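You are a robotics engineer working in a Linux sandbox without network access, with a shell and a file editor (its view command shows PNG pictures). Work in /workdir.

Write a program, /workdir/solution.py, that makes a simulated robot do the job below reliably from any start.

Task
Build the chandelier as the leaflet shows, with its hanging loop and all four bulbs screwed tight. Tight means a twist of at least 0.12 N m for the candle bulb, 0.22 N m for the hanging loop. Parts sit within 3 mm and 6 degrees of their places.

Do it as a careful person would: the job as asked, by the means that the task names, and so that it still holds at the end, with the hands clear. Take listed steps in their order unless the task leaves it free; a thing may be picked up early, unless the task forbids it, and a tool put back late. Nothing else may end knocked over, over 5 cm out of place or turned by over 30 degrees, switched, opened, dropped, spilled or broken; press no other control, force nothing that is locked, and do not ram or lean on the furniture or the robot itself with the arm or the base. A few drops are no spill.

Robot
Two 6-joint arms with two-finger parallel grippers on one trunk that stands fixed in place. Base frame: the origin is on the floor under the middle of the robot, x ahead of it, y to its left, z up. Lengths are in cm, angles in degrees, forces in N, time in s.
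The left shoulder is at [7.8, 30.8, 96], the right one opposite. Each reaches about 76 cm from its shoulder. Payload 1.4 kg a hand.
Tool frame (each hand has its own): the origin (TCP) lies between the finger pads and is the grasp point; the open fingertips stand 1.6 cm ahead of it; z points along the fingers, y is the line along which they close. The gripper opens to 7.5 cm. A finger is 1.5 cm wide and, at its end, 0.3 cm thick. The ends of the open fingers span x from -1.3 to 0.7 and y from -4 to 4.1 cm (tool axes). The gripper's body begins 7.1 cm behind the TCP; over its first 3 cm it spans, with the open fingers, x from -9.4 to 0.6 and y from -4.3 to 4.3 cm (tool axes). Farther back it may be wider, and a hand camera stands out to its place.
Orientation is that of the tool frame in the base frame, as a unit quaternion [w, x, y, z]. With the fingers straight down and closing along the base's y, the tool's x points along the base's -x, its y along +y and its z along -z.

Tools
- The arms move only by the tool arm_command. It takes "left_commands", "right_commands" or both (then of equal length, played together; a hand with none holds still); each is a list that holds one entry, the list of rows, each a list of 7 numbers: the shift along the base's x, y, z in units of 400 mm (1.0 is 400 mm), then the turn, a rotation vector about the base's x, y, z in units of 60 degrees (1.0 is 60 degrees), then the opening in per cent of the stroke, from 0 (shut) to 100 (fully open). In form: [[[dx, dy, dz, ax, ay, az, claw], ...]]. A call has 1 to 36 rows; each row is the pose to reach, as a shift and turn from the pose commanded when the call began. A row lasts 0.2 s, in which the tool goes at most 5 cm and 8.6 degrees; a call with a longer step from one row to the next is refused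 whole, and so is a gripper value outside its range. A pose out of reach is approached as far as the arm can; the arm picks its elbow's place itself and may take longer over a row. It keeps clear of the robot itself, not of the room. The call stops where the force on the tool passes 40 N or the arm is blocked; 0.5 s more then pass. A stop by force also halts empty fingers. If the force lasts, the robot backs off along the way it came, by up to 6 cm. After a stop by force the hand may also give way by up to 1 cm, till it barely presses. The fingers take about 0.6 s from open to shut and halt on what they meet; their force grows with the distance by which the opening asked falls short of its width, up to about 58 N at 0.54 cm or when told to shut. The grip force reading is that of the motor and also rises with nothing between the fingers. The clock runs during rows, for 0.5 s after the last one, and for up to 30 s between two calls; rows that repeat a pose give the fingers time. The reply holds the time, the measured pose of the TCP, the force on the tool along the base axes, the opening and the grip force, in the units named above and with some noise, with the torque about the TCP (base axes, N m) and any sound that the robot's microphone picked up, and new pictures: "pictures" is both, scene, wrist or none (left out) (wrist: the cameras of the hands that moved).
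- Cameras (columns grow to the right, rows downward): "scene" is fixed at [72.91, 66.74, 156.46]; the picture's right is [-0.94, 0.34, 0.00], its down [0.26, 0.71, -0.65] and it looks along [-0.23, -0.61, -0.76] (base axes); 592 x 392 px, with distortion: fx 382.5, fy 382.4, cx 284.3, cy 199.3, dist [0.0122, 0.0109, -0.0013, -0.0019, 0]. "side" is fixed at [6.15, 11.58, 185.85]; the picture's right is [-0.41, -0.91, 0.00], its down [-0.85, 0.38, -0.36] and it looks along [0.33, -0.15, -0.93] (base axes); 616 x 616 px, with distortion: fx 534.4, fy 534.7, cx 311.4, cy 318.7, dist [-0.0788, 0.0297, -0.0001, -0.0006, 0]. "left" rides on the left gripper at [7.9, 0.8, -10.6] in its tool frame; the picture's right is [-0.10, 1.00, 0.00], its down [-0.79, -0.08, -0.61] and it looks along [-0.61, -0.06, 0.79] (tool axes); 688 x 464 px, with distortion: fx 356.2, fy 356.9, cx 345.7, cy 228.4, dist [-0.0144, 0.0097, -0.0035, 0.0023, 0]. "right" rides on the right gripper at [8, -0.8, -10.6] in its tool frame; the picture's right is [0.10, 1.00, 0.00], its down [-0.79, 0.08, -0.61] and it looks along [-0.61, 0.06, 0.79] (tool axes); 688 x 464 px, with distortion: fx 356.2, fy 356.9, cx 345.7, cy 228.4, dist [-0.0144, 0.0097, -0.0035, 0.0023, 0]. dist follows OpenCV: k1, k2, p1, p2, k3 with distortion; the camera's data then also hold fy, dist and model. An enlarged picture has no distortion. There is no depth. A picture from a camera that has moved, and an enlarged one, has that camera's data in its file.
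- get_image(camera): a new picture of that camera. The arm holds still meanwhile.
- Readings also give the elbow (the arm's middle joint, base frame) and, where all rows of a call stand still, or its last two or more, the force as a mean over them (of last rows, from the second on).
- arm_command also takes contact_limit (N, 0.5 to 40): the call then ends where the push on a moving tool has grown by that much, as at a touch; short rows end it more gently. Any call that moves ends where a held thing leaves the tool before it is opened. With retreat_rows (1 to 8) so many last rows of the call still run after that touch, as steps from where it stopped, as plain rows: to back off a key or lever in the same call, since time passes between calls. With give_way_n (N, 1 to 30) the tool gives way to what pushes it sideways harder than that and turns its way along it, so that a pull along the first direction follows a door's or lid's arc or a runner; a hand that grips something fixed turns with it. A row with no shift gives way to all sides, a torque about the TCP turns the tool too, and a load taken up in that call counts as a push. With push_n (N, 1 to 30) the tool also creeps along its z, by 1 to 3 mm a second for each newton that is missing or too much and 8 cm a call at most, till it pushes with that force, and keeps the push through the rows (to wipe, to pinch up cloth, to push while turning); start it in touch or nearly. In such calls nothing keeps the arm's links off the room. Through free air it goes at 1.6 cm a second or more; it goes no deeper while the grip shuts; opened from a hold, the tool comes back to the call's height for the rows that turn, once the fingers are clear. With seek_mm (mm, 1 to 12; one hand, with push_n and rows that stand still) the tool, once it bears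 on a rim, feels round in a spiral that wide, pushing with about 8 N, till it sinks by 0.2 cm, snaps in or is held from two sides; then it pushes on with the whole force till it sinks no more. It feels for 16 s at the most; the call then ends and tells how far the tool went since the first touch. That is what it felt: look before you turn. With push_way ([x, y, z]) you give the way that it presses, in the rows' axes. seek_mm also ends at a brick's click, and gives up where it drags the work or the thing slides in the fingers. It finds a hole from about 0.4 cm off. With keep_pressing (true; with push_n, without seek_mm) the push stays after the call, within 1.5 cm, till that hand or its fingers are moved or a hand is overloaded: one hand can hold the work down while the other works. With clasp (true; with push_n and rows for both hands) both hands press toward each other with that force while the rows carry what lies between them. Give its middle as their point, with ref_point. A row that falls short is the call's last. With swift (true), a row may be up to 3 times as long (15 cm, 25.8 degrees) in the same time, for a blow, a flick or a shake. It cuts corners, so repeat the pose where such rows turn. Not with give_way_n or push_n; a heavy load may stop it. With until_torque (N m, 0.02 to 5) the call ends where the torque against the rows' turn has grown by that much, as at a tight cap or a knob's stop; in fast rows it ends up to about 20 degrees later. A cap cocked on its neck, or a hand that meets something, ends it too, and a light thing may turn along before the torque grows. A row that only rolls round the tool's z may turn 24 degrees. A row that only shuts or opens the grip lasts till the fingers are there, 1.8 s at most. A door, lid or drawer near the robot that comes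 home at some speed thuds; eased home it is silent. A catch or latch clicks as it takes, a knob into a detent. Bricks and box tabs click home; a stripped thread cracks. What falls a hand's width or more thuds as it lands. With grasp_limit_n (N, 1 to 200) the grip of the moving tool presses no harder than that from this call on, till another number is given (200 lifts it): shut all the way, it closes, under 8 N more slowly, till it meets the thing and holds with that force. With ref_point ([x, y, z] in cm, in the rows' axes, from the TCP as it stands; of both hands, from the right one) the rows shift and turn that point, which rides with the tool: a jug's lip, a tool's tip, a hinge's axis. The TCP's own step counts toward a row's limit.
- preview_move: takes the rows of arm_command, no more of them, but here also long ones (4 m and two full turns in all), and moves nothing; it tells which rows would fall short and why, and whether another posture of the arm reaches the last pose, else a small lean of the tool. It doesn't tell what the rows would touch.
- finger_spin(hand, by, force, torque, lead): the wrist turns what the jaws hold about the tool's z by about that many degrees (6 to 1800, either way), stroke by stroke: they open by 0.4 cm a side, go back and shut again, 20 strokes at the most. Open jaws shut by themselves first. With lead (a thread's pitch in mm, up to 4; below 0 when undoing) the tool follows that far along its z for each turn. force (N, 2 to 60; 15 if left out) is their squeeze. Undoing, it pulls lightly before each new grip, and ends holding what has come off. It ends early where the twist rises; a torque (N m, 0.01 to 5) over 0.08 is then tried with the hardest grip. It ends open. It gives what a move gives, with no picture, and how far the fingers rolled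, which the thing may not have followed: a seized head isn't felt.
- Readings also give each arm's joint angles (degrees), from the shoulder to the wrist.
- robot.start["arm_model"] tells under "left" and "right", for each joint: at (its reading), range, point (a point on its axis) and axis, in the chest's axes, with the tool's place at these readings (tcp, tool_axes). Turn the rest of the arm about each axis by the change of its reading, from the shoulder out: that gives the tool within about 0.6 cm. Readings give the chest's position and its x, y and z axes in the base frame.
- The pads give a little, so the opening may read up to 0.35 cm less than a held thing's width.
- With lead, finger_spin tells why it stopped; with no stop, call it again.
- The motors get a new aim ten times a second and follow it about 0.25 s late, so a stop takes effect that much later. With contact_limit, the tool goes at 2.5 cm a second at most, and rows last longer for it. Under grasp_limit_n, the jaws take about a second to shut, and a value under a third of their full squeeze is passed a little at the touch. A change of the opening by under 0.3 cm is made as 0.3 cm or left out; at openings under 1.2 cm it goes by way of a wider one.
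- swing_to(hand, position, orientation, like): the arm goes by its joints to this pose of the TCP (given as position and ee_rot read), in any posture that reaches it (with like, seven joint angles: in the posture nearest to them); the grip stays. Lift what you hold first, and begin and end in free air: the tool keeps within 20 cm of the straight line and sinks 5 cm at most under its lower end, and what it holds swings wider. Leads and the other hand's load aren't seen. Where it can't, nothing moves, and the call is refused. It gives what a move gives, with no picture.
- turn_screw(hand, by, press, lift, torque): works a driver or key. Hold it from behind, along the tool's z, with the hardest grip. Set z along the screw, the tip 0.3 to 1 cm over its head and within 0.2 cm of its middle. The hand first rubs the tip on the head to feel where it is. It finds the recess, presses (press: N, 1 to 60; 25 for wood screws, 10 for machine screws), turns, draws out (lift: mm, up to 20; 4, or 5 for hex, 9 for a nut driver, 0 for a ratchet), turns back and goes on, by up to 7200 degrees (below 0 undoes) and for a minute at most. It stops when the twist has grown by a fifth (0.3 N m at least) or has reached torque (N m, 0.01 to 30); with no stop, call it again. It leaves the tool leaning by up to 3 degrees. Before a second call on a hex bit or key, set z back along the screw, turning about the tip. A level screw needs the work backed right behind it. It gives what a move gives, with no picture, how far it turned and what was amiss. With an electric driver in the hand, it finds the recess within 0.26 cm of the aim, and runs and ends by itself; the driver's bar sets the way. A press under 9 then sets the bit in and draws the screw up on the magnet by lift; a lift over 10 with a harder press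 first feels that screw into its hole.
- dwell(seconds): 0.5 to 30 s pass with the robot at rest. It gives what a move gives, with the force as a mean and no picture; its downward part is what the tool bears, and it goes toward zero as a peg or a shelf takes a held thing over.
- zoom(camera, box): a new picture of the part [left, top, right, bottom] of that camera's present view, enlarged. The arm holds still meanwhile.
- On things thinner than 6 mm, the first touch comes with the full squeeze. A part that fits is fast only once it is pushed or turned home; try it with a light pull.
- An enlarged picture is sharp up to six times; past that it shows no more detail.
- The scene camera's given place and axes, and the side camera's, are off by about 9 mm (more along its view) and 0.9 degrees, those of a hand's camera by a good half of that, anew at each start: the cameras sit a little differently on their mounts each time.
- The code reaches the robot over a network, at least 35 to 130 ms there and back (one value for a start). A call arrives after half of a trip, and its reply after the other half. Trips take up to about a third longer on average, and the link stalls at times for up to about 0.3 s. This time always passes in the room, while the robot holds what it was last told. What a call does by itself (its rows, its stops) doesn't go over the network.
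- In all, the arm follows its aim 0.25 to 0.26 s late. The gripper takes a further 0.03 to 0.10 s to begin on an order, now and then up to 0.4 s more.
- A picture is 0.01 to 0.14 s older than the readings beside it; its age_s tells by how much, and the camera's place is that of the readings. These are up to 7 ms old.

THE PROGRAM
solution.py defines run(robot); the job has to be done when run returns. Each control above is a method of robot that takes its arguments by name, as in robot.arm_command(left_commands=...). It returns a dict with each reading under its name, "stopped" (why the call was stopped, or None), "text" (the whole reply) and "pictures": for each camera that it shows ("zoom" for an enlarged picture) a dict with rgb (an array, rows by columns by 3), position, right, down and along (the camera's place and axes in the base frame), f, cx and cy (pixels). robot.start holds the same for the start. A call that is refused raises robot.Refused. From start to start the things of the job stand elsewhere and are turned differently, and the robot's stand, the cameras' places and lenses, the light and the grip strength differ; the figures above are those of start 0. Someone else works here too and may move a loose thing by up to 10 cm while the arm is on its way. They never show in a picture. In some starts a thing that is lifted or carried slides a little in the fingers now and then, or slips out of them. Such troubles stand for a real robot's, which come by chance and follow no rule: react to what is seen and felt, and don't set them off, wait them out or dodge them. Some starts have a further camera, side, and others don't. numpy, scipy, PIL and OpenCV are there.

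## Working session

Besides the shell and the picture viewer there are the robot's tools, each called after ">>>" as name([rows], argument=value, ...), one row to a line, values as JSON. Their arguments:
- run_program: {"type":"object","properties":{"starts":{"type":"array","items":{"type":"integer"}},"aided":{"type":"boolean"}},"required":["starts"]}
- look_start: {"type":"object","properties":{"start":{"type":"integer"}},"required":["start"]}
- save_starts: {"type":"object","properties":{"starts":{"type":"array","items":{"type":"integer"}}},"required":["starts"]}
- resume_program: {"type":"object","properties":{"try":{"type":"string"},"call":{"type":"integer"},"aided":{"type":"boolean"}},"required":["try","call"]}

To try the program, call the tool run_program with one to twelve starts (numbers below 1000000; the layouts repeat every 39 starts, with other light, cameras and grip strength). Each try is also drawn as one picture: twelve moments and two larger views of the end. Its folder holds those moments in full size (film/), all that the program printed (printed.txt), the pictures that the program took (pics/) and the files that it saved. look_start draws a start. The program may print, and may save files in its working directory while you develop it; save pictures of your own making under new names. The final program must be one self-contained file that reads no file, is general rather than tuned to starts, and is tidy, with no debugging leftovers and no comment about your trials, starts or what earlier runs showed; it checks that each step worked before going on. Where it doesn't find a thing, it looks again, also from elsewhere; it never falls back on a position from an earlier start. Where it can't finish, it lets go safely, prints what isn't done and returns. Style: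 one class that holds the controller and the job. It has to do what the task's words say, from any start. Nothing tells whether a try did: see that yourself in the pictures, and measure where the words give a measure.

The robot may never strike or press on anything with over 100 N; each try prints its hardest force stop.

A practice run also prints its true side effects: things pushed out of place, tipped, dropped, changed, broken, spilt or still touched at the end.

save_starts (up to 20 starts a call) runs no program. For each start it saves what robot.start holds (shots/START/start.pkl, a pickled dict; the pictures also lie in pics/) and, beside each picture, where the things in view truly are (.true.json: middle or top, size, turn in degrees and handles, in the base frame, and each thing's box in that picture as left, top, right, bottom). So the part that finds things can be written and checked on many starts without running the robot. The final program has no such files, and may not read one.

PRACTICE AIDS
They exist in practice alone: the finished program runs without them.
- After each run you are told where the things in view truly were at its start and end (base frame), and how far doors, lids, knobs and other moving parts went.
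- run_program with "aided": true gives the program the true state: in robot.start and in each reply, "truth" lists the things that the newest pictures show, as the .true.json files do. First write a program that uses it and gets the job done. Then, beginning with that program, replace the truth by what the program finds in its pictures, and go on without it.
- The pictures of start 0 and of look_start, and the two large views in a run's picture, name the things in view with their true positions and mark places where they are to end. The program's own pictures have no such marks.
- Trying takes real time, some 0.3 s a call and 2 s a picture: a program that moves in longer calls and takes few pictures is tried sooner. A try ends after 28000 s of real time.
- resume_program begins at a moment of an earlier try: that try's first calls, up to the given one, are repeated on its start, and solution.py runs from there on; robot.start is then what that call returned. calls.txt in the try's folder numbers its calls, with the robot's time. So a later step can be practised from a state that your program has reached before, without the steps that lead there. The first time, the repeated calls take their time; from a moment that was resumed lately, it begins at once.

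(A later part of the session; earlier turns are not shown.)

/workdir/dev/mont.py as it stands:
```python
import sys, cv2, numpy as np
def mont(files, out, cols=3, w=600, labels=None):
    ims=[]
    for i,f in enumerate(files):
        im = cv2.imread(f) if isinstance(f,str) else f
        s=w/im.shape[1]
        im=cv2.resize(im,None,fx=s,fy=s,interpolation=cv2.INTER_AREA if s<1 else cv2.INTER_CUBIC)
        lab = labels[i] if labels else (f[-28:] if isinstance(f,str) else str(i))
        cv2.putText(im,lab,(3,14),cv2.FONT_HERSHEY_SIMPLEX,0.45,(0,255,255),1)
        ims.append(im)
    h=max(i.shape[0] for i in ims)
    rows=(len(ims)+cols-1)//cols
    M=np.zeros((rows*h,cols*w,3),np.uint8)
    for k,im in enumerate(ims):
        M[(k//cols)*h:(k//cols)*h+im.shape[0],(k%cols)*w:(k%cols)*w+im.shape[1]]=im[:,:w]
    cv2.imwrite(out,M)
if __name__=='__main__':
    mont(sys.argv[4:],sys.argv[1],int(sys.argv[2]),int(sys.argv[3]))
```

>>> run_program(starts=[413,414,415,416,417,418,419,420,421,422,423,424])

```text
start 413: the program ran to its end; ended at 1927 s after 944 calls; force stops 0; side effects: none; picture: runs/042_start413/film.png
truly, at the start (base frame, cm): chandelier hub middle [46.0, 15.1, 83.2], turned 32.0 degrees; chandelier arm middle [33.5, 30.9, 80.7], turned 90.0 degrees; candle cup middle [66.8, 26.4, 74.8], turned 180.0 degrees; candle sleeve middle [69.4, -23.9, 76.6], turned 124.0 degrees; chandelier arm middle [38.7, 30.9, 80.7], turned 90.0 degrees; candle cup middle [51.2, 57.6, 74.8], turned 160.0 degrees; candle sleeve middle [45.5, -11.1, 76.6], turned -146.0 degrees; chandelier arm middle [43.9, 30.9, 80.7], turned 90.0 degrees; candle cup middle [59.7, 42.8, 74.8], turned -46.0 degrees; candle sleeve middle [76.8, -22.9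, 76.6], turned -22.0 degrees; chandelier arm middle [49.1, 30.9, 80.7], turned 90.0 degrees; candle cup middle [41.6, 44.0, 74.8], turned -94.0 degrees; candle sleeve middle [45.8, -20.6, 76.6], turned -4.0 degrees; hub cover middle [38.4, -42.4, 75.5], turned -128.0 degrees; oak column middle [64.9, -4.0, 77.9], turned -138.0 degrees; brass collar middle [51.7, 3.6, 74.8], turned 101.0 degrees
truly, at the end (base frame, cm): chandelier hub middle [38.1, 4.0, 83.2], turned 43.0 degrees; chandelier arm middle [32.8, 9.8, 80.1], turned 133.0 degrees; candle cup middle [29.0, -4.4, 80.4], turned 149.0 degrees; candle sleeve middle [47.1, 12.6, 83.4], turned 114.0 degrees; chandelier arm middle [43.9, 9.5, 80.1], turned 43.0 degrees; candle cup middle [47.1, 12.6, 80.5], turned 111.0 degrees; candle sleeve middle [46.5, -5.1, 83.4], turned -175.0 degrees; chandelier arm middle [43.5, -1.8, 80.1], turned -48.0 degrees; candle cup middle [46.5, -5.1, 80.5], turned -139.0 degrees; candle sleeve middle [29.7, 13.2, 83.4], turned -85.0 degrees; chandelier arm middle [32.4, -1.3, 80.1], turned -137.0 degrees; candle cup middle [29.6, 13.3, 80.4], turned -138.0 degrees; candle sleeve middle [29.1, -4.4, 83.4], turned 101.0 degrees; hub cover middle [38.1, 4.1, 80.3], turned -85.0 degrees; oak column middle [38.1, 4.0, 85.7], turned -80.0 degrees; brass collar middle [38.1, 4.1, 90.4], turned 159.0 degrees
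The chandelier is built.

start 414: the program ran to its end; ended at 1912 s after 938 calls; force stops 0; side effects: none; picture: runs/042_start414/film.png
truly, at the start (base frame, cm): chandelier hub middle [45.9, 14.7, 83.2], turned -67.0 degrees; chandelier arm middle [23.5, 30.9, 80.7], turned 90.0 degrees; candle cup middle [46.9, 40.7, 74.8], turned 103.0 degrees; candle sleeve middle [31.9, -42.0, 76.6], turned -162.0 degrees; chandelier arm middle [28.7, 30.9, 80.7], turned 90.0 degrees; candle cup middle [53.4, 49.8, 74.8], turned -143.0 degrees; candle sleeve middle [21.1, 4.9, 76.6], turned 176.0 degrees; chandelier arm middle [33.9, 30.9, 80.7], turned 90.0 degrees; candle cup middle [33.1, 16.8, 74.8], turned -41.0 degrees; candle sleeve middle [32.6, 5.5, 76.6], turned 85.0 degrees; chandelier arm middle [39.1, 30.9, 80.7], turned 90.0 degrees; candle cup middle [50.0, -8.8, 74.8], turned -72.0 degrees; candle sleeve middle [38.6, -37.8, 76.6], turned 173.0 degrees; hub cover middle [48.1, -42.4, 75.5], turned 78.0 degrees; oak column middle [30.1, -31.6, 77.9], turned 1.0 degrees; brass collar middle [42.8, -0.2, 74.8], turned 147.0 degrees
truly, at the end (base frame, cm): chandelier hub middle [32.0, 4.6, 83.2], turned -59.0 degrees; chandelier arm middle [35.9, -2.3, 80.1], turned -60.0 degrees; candle cup middle [25.5, 15.1, 80.5], turned 121.0 degrees; candle sleeve middle [42.8, 10.8, 83.4], turned -133.0 degrees; chandelier arm middle [25.1, 0.6, 80.1], turned -151.0 degrees; candle cup middle [38.1, -6.2, 80.4], turned 155.0 degrees; candle sleeve middle [25.6, 15.2, 83.4], turned -141.0 degrees; chandelier arm middle [38.8, 8.6, 80.1], turned 30.0 degrees; candle cup middle [21.0, -1.6, 80.4], turned -125.0 degrees; candle sleeve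 middle [38.2, -6.3, 83.4], turned 85.0 degrees; chandelier arm middle [27.9, 11.3, 80.1], turned 122.0 degrees; candle cup middle [42.8, 10.9, 80.5], turned -73.0 degrees; candle sleeve middle [21.0, -1.5, 83.4], turned 96.0 degrees; hub cover middle [31.9, 4.6, 80.3], turned 132.0 degrees; oak column middle [31.9, 4.6, 85.7], turned 123.0 degrees; brass collar middle [31.9, 4.5, 90.4], turned 88.0 degrees
Setback: the right arm was stopped: stopped in row 5 (right hand): the held thing left the tool; the commanded pose is now the measured one.
Setback: the right arm was stopped: stopped in row 6 (right hand): the held thing left the tool; the commanded pose is now the measured one.
Setback: the right arm was stopped: stopped in row 5 (right hand): the held thing left the tool; the commanded pose is now the measured one.
The chandelier is built.

start 415: the program ran to its end; ended at 1779 s after 869 calls; force stops 0; side effects: none; picture: runs/042_start415/film.png
truly, at the start (base frame, cm): chandelier hub middle [38.5, 6.8, 83.2], turned -34.0 degrees; chandelier arm middle [23.5, 25.9, 80.7], turned 90.0 degrees; candle cup middle [35.6, 38.7, 74.8], turned 95.0 degrees; candle sleeve middle [32.6, -8.2, 76.6], turned -172.0 degrees; chandelier arm middle [28.7, 25.9, 80.7], turned 90.0 degrees; candle cup middle [53.8, 18.0, 74.8], turned 87.0 degrees; candle sleeve middle [44.7, -47.3, 76.6], turned -1.0 degrees; chandelier arm middle [33.9, 25.9, 80.7], turned 90.0 degrees; candle cup middle [45.7, 19.2, 74.8], turned 161.0 degrees; candle sleeve middle [23.0, -44.1, 76.6], turned 168.0 degrees; chandelier arm middle [39.1, 25.9, 80.7], turned 90.0 degrees; candle cup middle [21.7, 4.2, 74.8], turned -9.0 degrees; candle sleeve middle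 [49.9, -39.3, 76.6], turned -163.0 degrees; hub cover middle [45.6, -9.1, 75.5], turned -24.0 degrees; oak column middle [50.7, -21.5, 77.9], turned 146.0 degrees; brass collar middle [38.2, -18.6, 74.8], turned 162.0 degrees
truly, at the end (base frame, cm): chandelier hub middle [35.1, 2.8, 83.2], turned -59.0 degrees; chandelier arm middle [38.9, -4.1, 80.1], turned -62.0 degrees; candle cup middle [29.0, 13.7, 80.5], turned 49.0 degrees; candle sleeve middle [29.0, 13.6, 83.4], turned -99.0 degrees; chandelier arm middle [28.2, -1.1, 80.1], turned -151.0 degrees; candle cup middle [24.2, -3.2, 80.4], turned -5.0 degrees; candle sleeve middle [41.1, -8.1, 83.4], turned 95.0 degrees; chandelier arm middle [41.9, 6.8, 80.1], turned 30.0 degrees; candle cup middle [45.8, 9.1, 80.5], turned 131.0 degrees; candle sleeve middle [24.2, -3.2, 83.4], turned -147.0 degrees; chandelier arm middle [31.2, 9.7, 80.1], turned 119.0 degrees; candle cup middle [41.1, -8.0, 80.4], turned 109.0 degrees; candle sleeve middle [45.8, 9.1, 83.4], turned -135.0 degrees; hub cover middle [35.1, 2.8, 80.3], turned -24.0 degrees; oak column middle [35.1, 2.8, 85.7], turned -153.0 degrees; brass collar middle [35.1, 2.8, 90.4], turned -136.0 degrees
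Setback: the fingers do not get down beside the candle bulb.
The chandelier is built.

start 416: the program ran to its end; ended at 1705 s after 838 calls; force stops 0; side effects: none; picture: runs/042_start416/film.png
truly, at the start (base frame, cm): chandelier hub middle [52.0, 2.3, 83.2], turned -37.0 degrees; chandelier arm middle [33.5, 20.9, 80.7], turned 90.0 degrees; candle cup middle [52.1, 33.3, 74.8], turned 176.0 degrees; candle sleeve middle [31.3, -15.9, 76.6], turned -165.0 degrees; chandelier arm middle [38.7, 20.9, 80.7], turned 90.0 degrees; candle cup middle [46.3, 51.1, 74.8], turned 176.0 degrees; candle sleeve middle [62.7, -9.0, 76.6], turned 22.0 degrees; chandelier arm middle [43.9, 20.9, 80.7], turned 90.0 degrees; candle cup middle [54.3, 45.4, 74.8], turned 150.0 degrees; candle sleeve middle [66.2, -25.3, 76.6], turned -80.0 degrees; chandelier arm middle [49.1, 20.9, 80.7], turned 90.0 degrees; candle cup middle [67.7, 13.4, 74.8], turned 103.0 degrees; candle sleeve middle [46.4, -39.8, 76.6], turned 56.0 degrees; hub cover middle [37.5, -43.5, 75.5], turned -93.0 degrees; oak column middle [43.9, -19.5, 77.9], turned 127.0 degrees; brass collar middle [49.1, -46.2, 74.8], turned -152.0 degrees
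truly, at the end (base frame, cm): chandelier hub middle [37.7, -0.2, 83.2], turned -45.0 degrees; chandelier arm middle [32.1, 5.4, 80.1], turned 135.0 degrees; candle cup middle [28.8, 8.7, 80.4], turned 131.0 degrees; candle sleeve middle [28.8, -9.0, 83.4], turned 163.0 degrees; chandelier arm middle [43.4, 5.3, 80.1], turned 43.0 degrees; candle cup middle [46.8, 8.4, 80.4], turned 160.0 degrees; candle sleeve middle [28.9, 8.7, 83.4], turned 94.0 degrees; chandelier arm middle [43.4, -5.7, 80.1], turned -44.0 degrees; candle cup middle [46.7, -8.8, 80.5], turned 69.0 degrees; candle sleeve middle [46.8, 8.4, 83.4], turned -66.0 degrees; chandelier arm middle [32.1, -5.8, 80.1], turned -135.0 degrees; candle cup middle [28.8, -8.9, 80.5], turned 28.0 degrees; candle sleeve middle [46.7, -8.8, 83.4], turned 66.0 degrees; hub cover middle [37.8, -0.1, 80.3], turned -110.0 degrees; oak column middle [37.7, -0.2, 85.7], turned 101.0 degrees; brass collar middle [37.7, -0.2, 90.4], turned -46.0 degrees
Setback: the hanging loop has moved.
The chandelier is built.

start 417: the program ran to its end; ended at 2930 s after 1119 calls; force stops 1, the hardest at 40 N; side effects: none; picture: runs/042_start417/film.png
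truly, at the start (base frame, cm): chandelier hub middle [49.5, 10.5, 83.2], turned -30.0 degrees; chandelier arm middle [28.5, 30.9, 80.7], turned 90.0 degrees; candle cup middle [38.6, 53.4, 74.8], turned 41.0 degrees; candle sleeve middle [24.7, 3.9, 76.6], turned -64.0 degrees; chandelier arm middle [33.7, 30.9, 80.7], turned 90.0 degrees; candle cup middle [53.1, 43.9, 74.8], turned 93.0 degrees; candle sleeve middle [39.4, -3.8, 76.6], turned 22.0 degrees; chandelier arm middle [38.9, 30.9, 80.7], turned 90.0 degrees; candle cup middle [26.4, 43.6, 74.8], turned 29.0 degrees; candle sleeve middle [46.4, 0.3, 76.6], turned 86.0 degrees; chandelier arm middle [44.1, 30.9, 80.7], turned 90.0 degrees; candle cup middle [61.0, 53.1, 74.8], turned -176.0 degrees; candle sleeve middle [30.5, -1.4, 76.6], turned -139.0 degrees; hub cover middle [29.0, -43.3, 75.5], turned -93.0 degrees; oak column middle [48.2, -18.7, 77.9], turned 49.0 degrees; brass collar middle [51.7, -11.3, 74.8], turned 114.0 degrees
truly, at the end (base frame, cm): chandelier hub middle [34.7, 2.0, 83.2], turned -39.0 degrees; chandelier arm middle [28.7, 7.1, 80.1], turned 139.0 degrees; candle cup middle [42.6, 11.6, 80.5], turned 2.0 degrees; candle sleeve middle [25.2, 10.1, 83.4], turned -97.0 degrees; chandelier arm middle [29.6, -4.0, 80.1], turned -131.0 degrees; candle cup middle [25.2, 10.1, 80.4], turned -34.0 degrees; candle sleeve middle [26.5, -7.5, 83.4], turned -98.0 degrees; chandelier arm middle [39.7, 8.1, 80.1], turned 51.0 degrees; candle cup middle [26.6, -7.4, 80.4], turned -43.0 degrees; candle sleeve middle [42.6, 11.6, 83.4], turned 134.0 degrees; chandelier arm middle [40.8, -3.1, 80.1], turned -40.0 degrees; candle cup middle [44.3, -5.9, 80.5], turned 54.0 degrees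; candle sleeve middle [44.3, -6.0, 83.4], turned -103.0 degrees; hub cover middle [34.8, 2.0, 80.3], turned -41.0 degrees; oak column middle [34.6, 1.9, 85.7], turned 25.0 degrees; brass collar middle [34.8, 1.9, 90.4], turned 138.0 degrees
Setback: the left arm was stopped: stopped in row 6 (left hand): the held thing left the tool; the commanded pose is now the measured one.
Setback: the next arm is not to be found.
Setback: the left arm was stopped: stopped in row 4 (left hand): the force on the tool passed its limit at 40 N (the readings are from after the stop); the commanded pose is now the measured one.
Setback: the fingers do not get down beside the arm.
Setback: the left arm was stopped: stopped in row 4 (left hand): the held thing left the tool; the commanded pose is now the measured one.
Setback: the seat of the arm is not where it was.
Setback: the right arm was stopped: stopped in row 6 (right hand): the held thing left the tool; the commanded pose is now the measured one.
Setback: the left arm was stopped: stopped in row 9 (left hand): the held thing left the tool; the commanded pose is now the measured one.
The chandelier is built.

start 418: the program ran to its end; ended at 1523 s after 527 calls; force stops 0; side effects: none; picture: runs/042_start418/film.png
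truly, at the start (base frame, cm): chandelier hub middle [25.0, 19.9, 83.2], turned -57.0 degrees; chandelier arm middle [23.5, 35.9, 80.7], turned 90.0 degrees; candle cup middle [30.7, 53.3, 74.8], turned 131.0 degrees; candle sleeve middle [27.5, -0.5, 76.6], turned 160.0 degrees; chandelier arm middle [28.7, 35.9, 80.7], turned 90.0 degrees; candle cup middle [52.6, 20.6, 74.8], turned -42.0 degrees; candle sleeve middle [42.4, 7.3, 76.6], turned 22.0 degrees; chandelier arm middle [33.9, 35.9, 80.7], turned 90.0 degrees; candle cup middle [49.3, 31.6, 74.8], turned 133.0 degrees; candle sleeve middle [42.9, -0.9, 76.6], turned -141.0 degrees; chandelier arm middle [39.1, 35.9, 80.7], turned 90.0 degrees; candle cup middle [56.6, -2.3, 74.8], turned 105.0 degrees; candle sleeve middle [61.8, -24.1, 76.6], turned -149.0 degrees; hub cover middle [27.4, -28.6, 75.5], turned 179.0 degrees; oak column middle [38.1, 17.1, 77.9], turned 31.0 degrees; brass collar middle [22.3, 2.1, 74.8], turned -86.0 degrees
truly, at the end (base frame, cm): chandelier hub middle [32.0, 9.7, 83.2], turned -97.0 degrees; chandelier arm middle [32.8, 17.6, 80.1], turned 85.0 degrees; candle cup middle [30.7, 53.3, 74.8], turned 131.0 degrees; candle sleeve middle [27.5, -0.5, 76.6], turned 160.0 degrees; chandelier arm middle [30.8, 1.7, 80.6], turned -97.0 degrees; candle cup middle [52.6, 20.6, 74.8], turned -42.0 degrees; candle sleeve middle [42.3, 6.9, 76.6], turned 23.0 degrees; chandelier arm middle [39.9, 9.0, 80.1], turned -5.0 degrees; candle cup middle [49.3, 31.6, 74.8], turned 133.0 degrees; candle sleeve middle [42.9, -0.9, 76.6], turned -141.0 degrees; chandelier arm middle [34.0, 35.2, 79.3], turned 95.0 degrees; candle cup middle [56.6, -2.3, 74.8], turned 105.0 degrees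; candle sleeve middle [61.8, -24.1, 76.6], turned -149.0 degrees; hub cover middle [27.4, -28.6, 75.5], turned 179.0 degrees; oak column middle [38.1, 17.1, 77.9], turned 31.0 degrees; brass collar middle [40.0, -16.7, 74.8], turned 136.0 degrees
Setback: the arm has stuck above its place.
Setback: the arm does not go onto its seat.
Setback: the hub or an arm is not to be found.
Setback: the hub or an arm is not to be found.
Setback: the hub or an arm is not to be found.
Setback: the hub or an arm is not to be found.
Setback: the hub or an arm is not to be found.
Not done: arm not fitted, arm not fitted, hub cover not fitted, oak column not fitted, brass collar not fitted, hanging loop not fitted, candle cup not fitted, candle cup not fitted, candle cup not fitted, candle cup not fitted, candle sleeve not fitted, candle sleeve not fitted, candle sleeve not fitted, candle sleeve not fitted, candle bulb not fitted, candle bulb not fitted, candle bulb not fitted, candle bulb not fitted.

start 419: the program ran to its end; ended at 1776 s after 851 calls; force stops 0; side effects: none; picture: runs/042_start419/film.png
truly, at the start (base frame, cm): chandelier hub middle [47.4, 4.6, 83.2], turned -159.0 degrees; chandelier arm middle [28.5, 20.9, 80.7], turned 90.0 degrees; candle cup middle [31.8, 32.4, 74.8], turned -63.0 degrees; candle sleeve middle [26.8, -40.3, 76.6], turned 31.0 degrees; chandelier arm middle [33.7, 20.9, 80.7], turned 90.0 degrees; candle cup middle [51.6, 36.1, 74.8], turned 49.0 degrees; candle sleeve middle [60.4, -33.2, 76.6], turned -60.0 degrees; chandelier arm middle [38.9, 20.9, 80.7], turned 90.0 degrees; candle cup middle [63.7, 12.6, 74.8], turned 148.0 degrees; candle sleeve middle [50.6, -10.4, 76.6], turned -27.0 degrees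; chandelier arm middle [44.1, 20.9, 80.7], turned 90.0 degrees; candle cup middle [61.7, -2.1, 74.8], turned -142.0 degrees; candle sleeve middle [57.6, -16.8, 76.6], turned 35.0 degrees; hub cover middle [52.7, -44.2, 75.5], turned -96.0 degrees; oak column middle [61.3, -23.0, 77.9], turned -156.0 degrees; brass collar middle [44.8, -32.9, 74.8], turned -58.0 degrees
truly, at the end (base frame, cm): chandelier hub middle [33.2, -0.7, 83.2], turned -133.0 degrees; chandelier arm middle [38.7, 5.0, 80.1], turned 45.0 degrees; candle cup middle [24.1, 7.9, 80.5], turned -122.0 degrees; candle sleeve middle [24.4, -9.6, 83.4], turned 75.0 degrees; chandelier arm middle [27.5, 4.7, 80.1], turned 136.0 degrees; candle cup middle [41.8, 8.2, 80.4], turned 4.0 degrees; candle sleeve middle [41.9, 8.2, 83.4], turned -60.0 degrees; chandelier arm middle [27.7, -6.4, 80.1], turned -135.0 degrees; candle cup middle [42.5, -9.0, 80.5], turned 167.0 degrees; candle sleeve middle [42.5, -9.0, 83.4], turned -15.0 degrees; chandelier arm middle [39.1, -6.1, 80.1], turned -42.0 degrees; candle cup middle [24.4, -9.6, 80.5], turned -41.0 degrees; candle sleeve middle [24.2, 7.9, 83.4], turned 95.0 degrees; hub cover middle [33.2, -0.7, 80.3], turned -61.0 degrees; oak column middle [33.1, -0.7, 85.7], turned -61.0 degrees; brass collar middle [33.2, -0.6, 90.4], turned -38.0 degrees
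The chandelier is built.

start 420: the program ran to its end; ended at 1732 s after 842 calls; force stops 0; side effects: none; picture: runs/042_start420/film.png
truly, at the start (base frame, cm): chandelier hub middle [50.3, 15.5, 83.2], turned 138.0 degrees; chandelier arm middle [23.5, 30.9, 80.7], turned 90.0 degrees; candle cup middle [41.4, 52.7, 74.8], turned -54.0 degrees; candle sleeve middle [56.5, -14.1, 76.6], turned 168.0 degrees; chandelier arm middle [28.7, 30.9, 80.7], turned 90.0 degrees; candle cup middle [56.7, 44.9, 74.8], turned 26.0 degrees; candle sleeve middle [56.3, -22.8, 76.6], turned 53.0 degrees; chandelier arm middle [33.9, 30.9, 80.7], turned 90.0 degrees; candle cup middle [31.3, 54.9, 74.8], turned -76.0 degrees; candle sleeve middle [45.9, -11.6, 76.6], turned -45.0 degrees; chandelier arm middle [39.1, 30.9, 80.7], turned 90.0 degrees; candle cup middle [33.1, 8.6, 74.8], turned -162.0 degrees; candle sleeve middle [50.9, -8.9, 76.6], turned 69.0 degrees; hub cover middle [37.7, -48.1, 75.5], turned 92.0 degrees; oak column middle [56.4, -32.4, 77.9], turned -67.0 degrees; brass collar middle [35.0, -4.5, 74.8], turned -52.0 degrees
truly, at the end (base frame, cm): chandelier hub middle [32.6, 6.3, 83.2], turned 164.0 degrees; chandelier arm middle [25.0, 8.4, 80.1], turned 164.0 degrees; candle cup middle [20.6, 9.8, 80.4], turned 45.0 degrees; candle sleeve middle [44.5, 2.7, 83.4], turned -164.0 degrees; chandelier arm middle [35.0, 13.8, 80.1], turned 72.0 degrees; candle cup middle [44.5, 2.8, 80.5], turned -66.0 degrees; candle sleeve middle [36.4, 18.1, 83.4], turned 127.0 degrees; chandelier arm middle [40.2, 4.1, 80.1], turned -16.0 degrees; candle cup middle [36.4, 18.1, 80.4], turned -35.0 degrees; candle sleeve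 middle [20.6, 9.7, 83.4], turned -122.0 degrees; chandelier arm middle [30.2, -1.3, 80.1], turned -108.0 degrees; candle cup middle [28.8, -5.7, 80.5], turned -150.0 degrees; candle sleeve middle [28.7, -5.6, 83.4], turned 35.0 degrees; hub cover middle [32.6, 6.2, 80.3], turned -14.0 degrees; oak column middle [32.6, 6.2, 85.7], turned -38.0 degrees; brass collar middle [32.5, 6.2, 90.4], turned -69.0 degrees
The chandelier is built.

start 421: the program ran to its end; ended at 1798 s after 844 calls; force stops 1, the hardest at 40 N; side effects: none; picture: runs/042_start421/film.png
truly, at the start (base frame, cm): chandelier hub middle [45.6, -0.8, 83.2], turned 136.0 degrees; chandelier arm middle [28.5, 25.9, 80.7], turned 90.0 degrees; candle cup middle [50.9, 42.1, 74.8], turned 150.0 degrees; candle sleeve middle [56.8, -28.0, 76.6], turned -137.0 degrees; chandelier arm middle [33.7, 25.9, 80.7], turned 90.0 degrees; candle cup middle [42.7, 51.9, 74.8], turned -14.0 degrees; candle sleeve middle [35.5, 14.2, 76.6], turned -107.0 degrees; chandelier arm middle [38.9, 25.9, 80.7], turned 90.0 degrees; candle cup middle [34.3, 41.2, 74.8], turned 140.0 degrees; candle sleeve middle [61.8, -33.8, 76.6], turned 73.0 degrees; chandelier arm middle [44.1, 25.9, 80.7], turned 90.0 degrees; candle cup middle [59.5, 31.1, 74.8], turned -58.0 degrees; candle sleeve middle [34.6, -11.1, 76.6], turned -39.0 degrees; hub cover middle [51.0, -17.5, 75.5], turned 90.0 degrees; oak column middle [52.5, 11.6, 77.9], turned 93.0 degrees; brass collar middle [57.4, -7.3, 74.8], turned 41.0 degrees
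truly, at the end (base frame, cm): chandelier hub middle [33.3, 1.6, 83.2], turned 134.0 degrees; chandelier arm middle [38.7, -4.2, 80.1], turned -48.0 degrees; candle cup middle [41.7, -7.5, 80.4], turned 147.0 degrees; candle sleeve middle [24.3, -7.0, 83.4], turned 70.0 degrees; chandelier arm middle [27.8, 7.2, 80.1], turned 134.0 degrees; candle cup middle [42.4, 10.3, 80.4], turned -60.0 degrees; candle sleeve middle [24.6, 10.4, 83.4], turned -167.0 degrees; chandelier arm middle [39.0, 7.1, 80.1], turned 44.0 degrees; candle cup middle [24.6, 10.4, 80.5], turned 110.0 degrees; candle sleeve middle [42.3, 10.2, 83.4], turned 106.0 degrees; chandelier arm middle [27.6, -3.9, 80.1], turned -136.0 degrees; candle cup middle [24.3, -6.9, 80.5], turned -133.0 degrees; candle sleeve middle [41.6, -7.6, 83.4], turned -44.0 degrees; hub cover middle [33.4, 1.6, 80.3], turned 87.0 degrees; oak column middle [33.3, 1.7, 85.7], turned 75.0 degrees; brass collar middle [33.3, 1.6, 90.4], turned 52.0 degrees
Setback: the candle bulb does not show on its thread.
Setback: the candle bulb does not show on its thread.
Setback: the candle bulb does not show on its thread.
The chandelier is built.

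start 422: the program ran to its end; ended at 1920 s after 900 calls; force stops 0; side effects: none; picture: runs/042_start422/film.png
truly, at the start (base frame, cm): chandelier hub middle [49.2, 11.7, 83.2], turned 7.0 degrees; chandelier arm middle [28.5, 30.9, 80.7], turned 90.0 degrees; candle cup middle [60.5, 24.2, 74.8], turned -24.0 degrees; candle sleeve middle [32.2, 18.3, 76.6], turned 157.0 degrees; chandelier arm middle [33.7, 30.9, 80.7], turned 90.0 degrees; candle cup middle [53.4, 41.6, 74.8], turned 72.0 degrees; candle sleeve middle [57.5, -1.4, 76.6], turned -47.0 degrees; chandelier arm middle [38.9, 30.9, 80.7], turned 90.0 degrees; candle cup middle [40.6, 45.7, 74.8], turned -50.0 degrees; candle sleeve middle [55.2, -43.0, 76.6], turned -87.0 degrees; chandelier arm middle [44.1, 30.9, 80.7], turned 90.0 degrees; candle cup middle [64.6, 38.8, 74.8], turned 156.0 degrees; candle sleeve middle [46.3, -13.7, 76.6], turned -127.0 degrees; hub cover middle [33.2, -30.7, 75.5], turned -72.0 degrees; oak column middle [34.4, 5.6, 77.9], turned 4.0 degrees; brass collar middle [58.0, -20.2, 74.8], turned -113.0 degrees
truly, at the end (base frame, cm): chandelier hub middle [34.6, 4.2, 83.2], turned 44.0 degrees; chandelier arm middle [28.8, -1.2, 80.1], turned -138.0 degrees; candle cup middle [25.5, -4.2, 80.4], turned -99.0 degrees; candle sleeve middle [25.9, 13.2, 83.4], turned 134.0 degrees; chandelier arm middle [40.1, -1.4, 80.1], turned -46.0 degrees; candle cup middle [43.6, 12.8, 80.5], turned 42.0 degrees; candle sleeve middle [43.6, 12.8, 83.4], turned -45.0 degrees; chandelier arm middle [40.3, 9.7, 80.1], turned 43.0 degrees; candle cup middle [25.8, 13.2, 80.4], turned -4.0 degrees; candle sleeve middle [43.2, -4.7, 83.4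], turned -27.0 degrees; chandelier arm middle [29.1, 9.9, 80.1], turned 134.0 degrees; candle cup middle [43.2, -4.7, 80.4], turned 158.0 degrees; candle sleeve middle [25.4, -4.2, 83.4], turned 7.0 degrees; hub cover middle [34.6, 4.2, 80.3], turned -56.0 degrees; oak column middle [34.5, 4.2, 85.7], turned -71.0 degrees; brass collar middle [34.5, 4.2, 90.4], turned -64.0 degrees
Setback: the candle bulb is not where it was.
The chandelier is built.

start 423: the program ran to its end; ended at 1856 s after 916 calls; force stops 0; side effects: none; picture: runs/042_start423/film.png
truly, at the start (base frame, cm): chandelier hub middle [38.7, 1.5, 83.2], turned 123.0 degrees; chandelier arm middle [28.5, 15.9, 80.7], turned 90.0 degrees; candle cup middle [54.8, 19.6, 74.8], turned 116.0 degrees; candle sleeve middle [46.6, -55.5, 76.6], turned -46.0 degrees; chandelier arm middle [33.7, 15.9, 80.7], turned 90.0 degrees; candle cup middle [41.1, -10.5, 74.8], turned -162.0 degrees; candle sleeve middle [42.8, -37.4, 76.6], turned -145.0 degrees; chandelier arm middle [38.9, 15.9, 80.7], turned 90.0 degrees; candle cup middle [38.6, 33.4, 74.8], turned 5.0 degrees; candle sleeve middle [45.7, -20.5, 76.6], turned 138.0 degrees; chandelier arm middle [44.1, 15.9, 80.7], turned 90.0 degrees; candle cup middle [52.0, 36.7, 74.8], turned -153.0 degrees; candle sleeve middle [58.6, -8.7, 76.6], turned -43.0 degrees; hub cover middle [32.6, -52.5, 75.5], turned -124.0 degrees; oak column middle [67.5, -34.5, 77.9], turned 115.0 degrees; brass collar middle [35.8, -22.9, 74.8], turned -127.0 degrees
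truly, at the end (base frame, cm): chandelier hub middle [32.3, -5.9, 83.2], turned 135.0 degrees; chandelier arm middle [26.6, -11.4, 80.1], turned -136.0 degrees; candle cup middle [41.2, -14.5, 80.4], turned 57.0 degrees; candle sleeve middle [23.6, 3.0, 83.4], turned 43.0 degrees; chandelier arm middle [37.9, -0.4, 80.1], turned 43.0 degrees; candle cup middle [23.3, -14.5, 80.5], turned 109.0 degrees; candle sleeve middle [41.2, -14.5, 83.4], turned -109.0 degrees; chandelier arm middle [37.9, -11.4, 80.1], turned -44.0 degrees; candle cup middle [41.2, 2.8, 80.4], turned 21.0 degrees; candle sleeve middle [23.4, -14.5, 83.4], turned 156.0 degrees; chandelier arm middle [26.7, -0.2, 80.1], turned 134.0 degrees; candle cup middle [23.6, 3.0, 80.5], turned -52.0 degrees; candle sleeve middle [41.3, 2.7, 83.4], turned -107.0 degrees; hub cover middle [32.2, -5.9, 80.3], turned 128.0 degrees; oak column middle [32.2, -5.9, 85.7], turned 175.0 degrees; brass collar middle [32.2, -5.9, 90.4], turned -135.0 degrees
Setback: the left arm was stopped: stopped in row 5 (left hand): the held thing left the tool; the commanded pose is now the measured one.
Setback: the fingers do not get down beside the candle bulb.
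Setback: the candle bulb is not where it was.
The chandelier is built.

start 424: the program ran to its end; ended at 2582 s after 1110 calls; force stops 2, the hardest at 40 N; side effects: none; picture: runs/042_start424/film.png
truly, at the start (base frame, cm): chandelier hub middle [43.7, 13.7, 83.2], turned -79.0 degrees; chandelier arm middle [28.5, 30.9, 80.7], turned 90.0 degrees; candle cup middle [31.7, 47.3, 74.8], turned 79.0 degrees; candle sleeve middle [30.6, 9.5, 76.6], turned 8.0 degrees; chandelier arm middle [33.7, 30.9, 80.7], turned 90.0 degrees; candle cup middle [59.2, 30.8, 74.8], turned -79.0 degrees; candle sleeve middle [38.0, 0.2, 76.6], turned -114.0 degrees; chandelier arm middle [38.9, 30.9, 80.7], turned 90.0 degrees; candle cup middle [62.2, 14.6, 74.8], turned -174.0 degrees; candle sleeve middle [54.1, 2.4, 76.6], turned -81.0 degrees; chandelier arm middle [44.1, 30.9, 80.7], turned 90.0 degrees; candle cup middle [40.0, 57.0, 74.8], turned 172.0 degrees; candle sleeve middle [62.6, -7.9, 76.6], turned -147.0 degrees; hub cover middle [28.8, -35.6, 75.5], turned -108.0 degrees; oak column middle [56.3, -5.6, 77.9], turned -55.0 degrees; brass collar middle [62.4, -39.4, 74.8], turned 134.0 degrees
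truly, at the end (base frame, cm): chandelier hub middle [32.6, 3.1, 83.2], turned -47.0 degrees; chandelier arm middle [38.0, -2.6, 80.1], turned -46.0 degrees; candle cup middle [41.8, 11.6, 80.5], turned 80.0 degrees; candle sleeve middle [24.2, 12.2, 83.4], turned 56.0 degrees; chandelier arm middle [38.4, 8.4, 80.1], turned 42.0 degrees; candle cup middle [41.2, -5.8, 80.5], turned -67.0 degrees; candle sleeve middle [23.3, -5.2, 83.4], turned -96.0 degrees; chandelier arm middle [27.2, 8.9, 80.1], turned 132.0 degrees; candle cup middle [23.3, -5.2, 80.4], turned 120.0 degrees; candle sleeve middle [41.8, 11.5, 83.4], turned -37.0 degrees; chandelier arm middle [26.7, -2.2, 80.1], turned -138.0 degrees; candle cup middle [24.2, 12.2, 80.4], turned 150.0 degrees; candle sleeve middle [41.2, -5.8, 83.4], turned -103.0 degrees; hub cover middle [32.5, 3.0, 80.3], turned -91.0 degrees; oak column middle [32.5, 3.0, 85.7], turned -12.0 degrees; brass collar middle [32.5, 3.1, 90.4], turned -169.0 degrees
Setback: the arm does not sit in the hand as it should.
Setback: the left arm was stopped: stopped in row 1 (left hand): the held thing left the tool; the commanded pose is now the measured one.
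Setback: the hanging loop does not go onto its seat.
Setback: the candle cup is not where it was.
Setback: the candle cup is not where it was.
Setback: the right arm cannot reach its aim.
Setback: the seat of the candle bulb is not where it was.
The chandelier is built.
```

```bash
cd /workdir; ls runs/042_start418 runs/042_start418/pics | head -30; head -c 1500 runs/042_start421/calls.txt; echo; tail -n 30 runs/042_start421/calls.txt | cut -c1-260; python dev/mont.py /tmp/m.png 4 480 runs/042_start4*/film/11_*.png
```

```text
runs/042_start418:
calls.txt
film
film.png
pics
printed.txt
solution.py

runs/042_start418/pics:
000_left.json
000_left.png
000_right.json
000_right.png
000_scene.json
000_scene.png
000_side.json
000_side.png
004_left.json
004_left.png
007_left.json
007_left.png
010_left.json
010_left.png
013_left.json
013_left.png
016_left.json
016_left.png
019_left.json
019_left.png
021_left.json
1 3.7 s arm_command
2 8.1 s arm_command
3 8.3 s get_image
4 17.3 s arm_command
5 17.4 s get_image
6 24.5 s arm_command
7 24.6 s get_image
8 32.8 s arm_command
9 33.0 s get_image
10 37.9 s arm_command
11 38.1 s get_image
12 46.0 s arm_command
13 46.2 s get_image
14 50.7 s arm_command
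15 50.8 s get_image
16 55.9 s arm_command
17 56.0 s get_image
18 61.8 s arm_command
19 62.0 s get_image
20 67.7 s arm_command
21 67.9 s get_image
22 73.3 s arm_command
23 77.4 s arm_command
24 77.5 s get_image
25 83.0 s arm_command
26 83.2 s get_image
27 89.0 s arm_command
28 89.1 s get_image
29 95.4 s arm_command
30 95.6 s get_image
31 101.1 s arm_command
32 101.3 s get_image
33 110.3 s arm_command
34 110.5 s get_image
35 114.7 s arm_command
36 114.8 s get_image
37 118.9 s arm_command
38 119.0 s get_image
39 123.6 s arm_command
40 123.8 s get_image
41 129.1 s arm_command
42 129.2 s get_image
43 156.2 s arm_command
44 156.4 s get_image
45 158.3 s arm_command
46 160.2 s arm_command
47 161.2 s arm_command
48 162.8 s arm_command
49 166.9 s arm_command
50 168.3 s arm_command
51 169.4 s arm_command
52 171.4 s arm_command
53 173.3 s arm_command
54 173.4 s get_image
55 187.3 s arm_command
56 190.5 s arm_command
57 190.7 s get_image
58 192.4 s arm_command
59 194.3 s arm_command
60 195.5 s arm_command
61 197.8 s arm_command
62 201.0 s arm_command
63 201.1 s get_image
64 201.3 s zoom
65 203.5 s arm_command
66 203.6 s get_image
67 203.8 s zoom
68 205.6 s arm_command
69 207.7 s arm_command
70 211.5 s arm_comm
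815 1737.9 s arm_command
816 1740.5 s arm_command
817 1743.0 s arm_command
818 1744.0 s arm_command
819 1745.0 s arm_command
820 1752.9 s arm_command
821 1754.6 s arm_command
822 1757.3 s arm_command
823 1759.9 s arm_command
824 1762.6 s arm_command
825 1764.8 s arm_command
826 1765.9 s arm_command
827 1766.9 s arm_command
828 1774.8 s arm_command
829 1776.2 s arm_command
830 1778.0 s arm_command
831 1779.1 s arm_command
832 1780.1 s arm_command
833 1781.2 s arm_command
834 1782.2 s arm_command
835 1783.3 s arm_command
836 1784.3 s arm_command
837 1785.2 s arm_command
838 1786.0 s arm_command
839 1787.1 s arm_command
840 1788.5 s arm_command
841 1791.6 s arm_command
842 1793.4 s arm_command
843 1793.6 s get_image
844 1797.8 s arm_command
```

View /tmp/m.png

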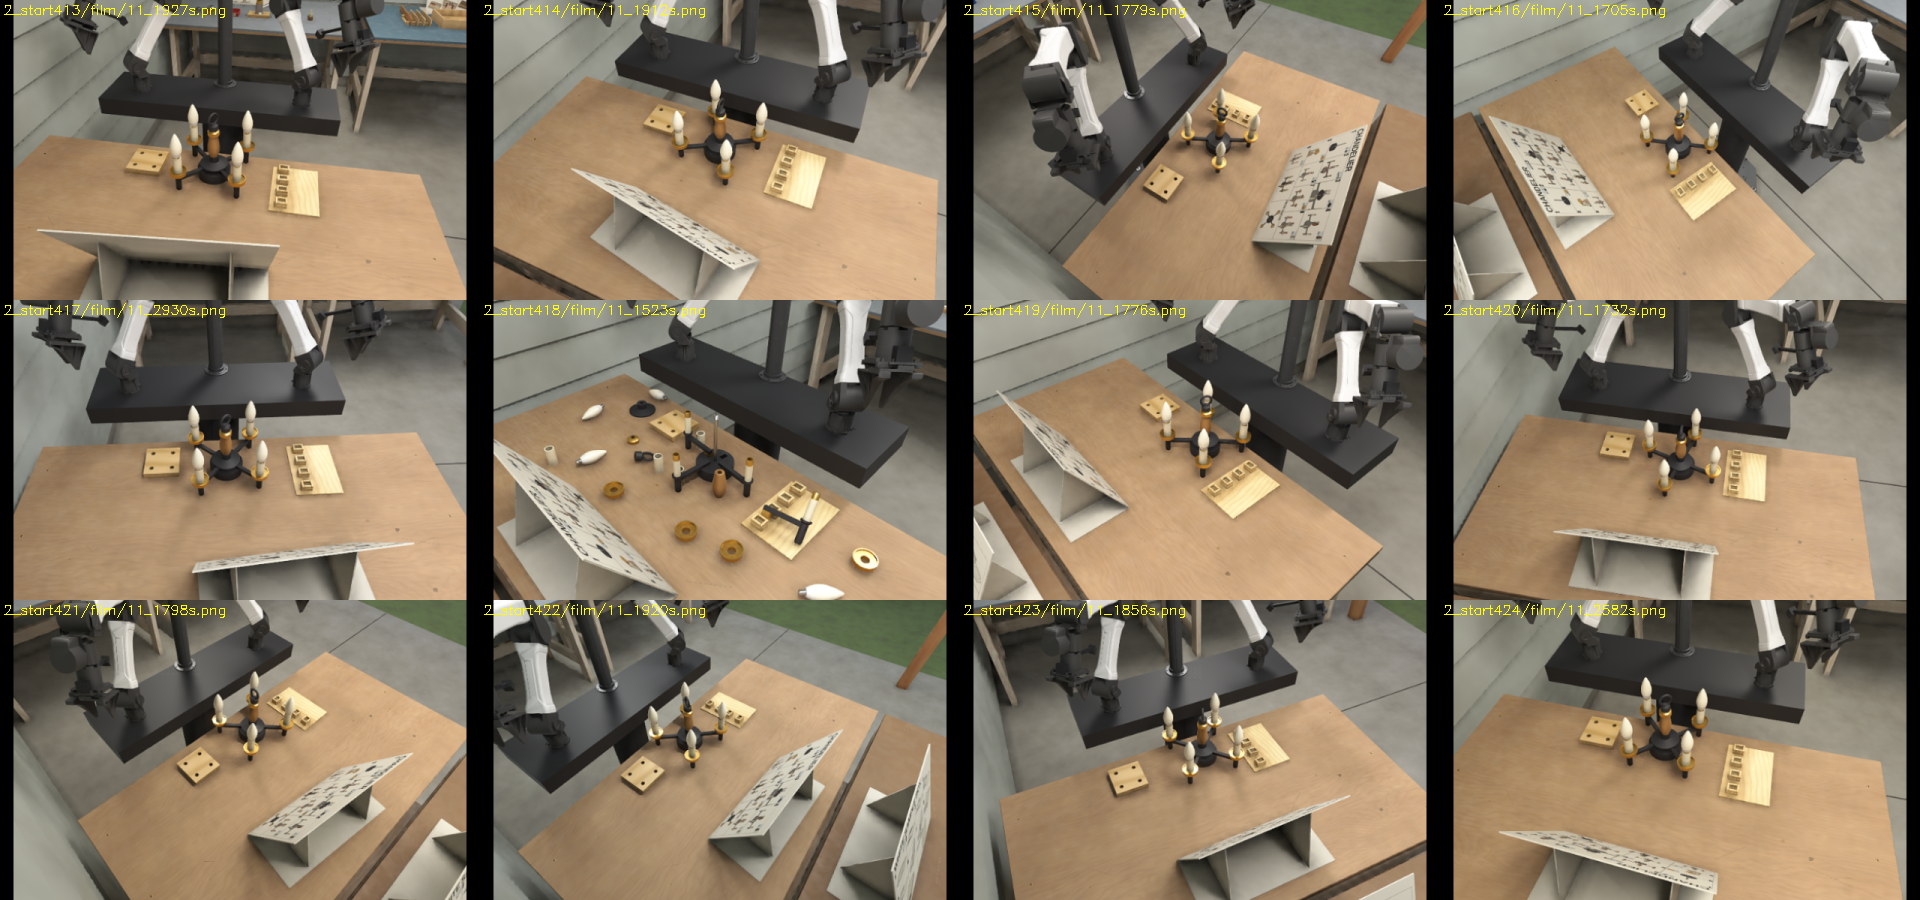

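```bash
cd /workdir/runs/042_start418; ls pics/*.png | sed 's/pics\///' | tr '\n' ' ' | cut -c1-2600; echo; ls film; python - <<'E'
import glob,cv2,numpy as np,os
fs=sorted(glob.glob('pics/*.png'))
fs=[f for f in fs if 95<int(os.path.basename(f)[:3])<235]
print(len(fs))
fs=fs[:48]
ims=[]
for f in fs:
    im=cv2.resize(cv2.imread(f),(320,216));cv2.putText(im,os.path.basename(f)[:-4],(5,18),0,.55,(0,0,255),2);ims.append(im)
ims+=[ims[0]*0]*(-len(ims)%6)
cv2.imwrite('/tmp/m.png',np.vstack([np.hstack(ims[i:i+6]) for i in range(0,len(ims),6)]))
E
```

```text
000_left.png 000_right.png 000_scene.png 000_side.png 004_left.png 007_left.png 010_left.png 013_left.png 016_left.png 019_left.png 021_left.png 024_left.png 026_left.png 029_left.png 033_right.png 035_right.png 038_right.png 040_right.png 043_right.png 046_right.png 049_right.png 051_right.png 054_right.png 056_right.png 059_right.png 066_right.png 071_right.png 075_left.png 082_left.png 088_left.png 090_left.png 102_left.png 104_left.png 111_left.png 112_zoom.png 114_left.png 115_zoom.png 124_left.png 127_left.png 133_left.png 134_zoom.png 136_left.png 137_zoom.png 149_left.png 151_left.png 158_left.png 159_zoom.png 161_left.png 162_zoom.png 175_left.png 177_left.png 179_left.png 181_left.png 184_left.png 190_left.png 191_zoom.png 193_left.png 194_zoom.png 204_left.png 205_zoom.png 207_left.png 208_zoom.png 218_left.png 219_zoom.png 221_left.png 222_zoom.png 232_left.png 233_zoom.png 235_left.png 236_zoom.png 246_left.png 247_zoom.png 249_left.png 250_zoom.png 263_left.png 268_left.png 270_left.png 273_left.png 275_left.png 277_left.png 279_left.png 282_left.png 284_left.png 287_left.png 289_left.png 292_left.png 294_left.png 297_left.png 299_left.png 301_left.png 303_left.png 306_left.png 308_left.png 310_left.png 313_right.png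 316_right.png 318_right.png 320_right.png 322_right.png 324_right.png 327_right.png 329_right.png 331_right.png 333_right.png 335_right.png 338_left.png 340_left.png 343_right.png 346_right.png 348_right.png 351_left.png 354_right.png 357_left.png 359_left.png 362_right.png 364_right.png 368_left.png 371_right.png 374_left.png 376_left.png 378_left.png 380_left.png 383_left.png 385_left.png 387_left.png 389_left.png 391_left.png 394_right.png 396_right.png 398_right.png 401_left.png 405_right.png 408_left.png 410_left.png 413_right.png 415_right.png 418_left.png 421_right.png 424_left.png 427_left.png 429_left.png 431_left.png 433_left.png 435_left.png 437_left.png 439_left.png 441_left.png 445_right.png 447_right.png 449_right.png 452_left.png 455_right.png 458_left.png 460_left.png 463_right.png 465_right.png 469_left.png 472_right.png 475_left.png 477_left.png 479_left.png 481_left.png 483_left.png 485_left.png 487_left.png 490_left.png 492_left.png 495_right.png 497_right.png 499_right.png 502_left.png 505_right.png 508_left.png 510_left.png 513_right.png 515_right.png 519_left.png 522_right.png 525_left.png 527_left.png 529_left.png 531_left.png 533_left.png 535_left.png 537_left.png 539_left.png 542_left.png 545_right.png 547_right.png 549_right.png 552_left.png 555_right.png 558_left.png 560_left.png 563_right.png 565_ri

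00_0s.png
01_47s.png
02_84s.png
03_175s.png
04_258s.png
05_362s.png
06_449s.png
07_642s.png
08_927s.png
09_1206s.png
10_1341s.png
11_1523s.png
37
```

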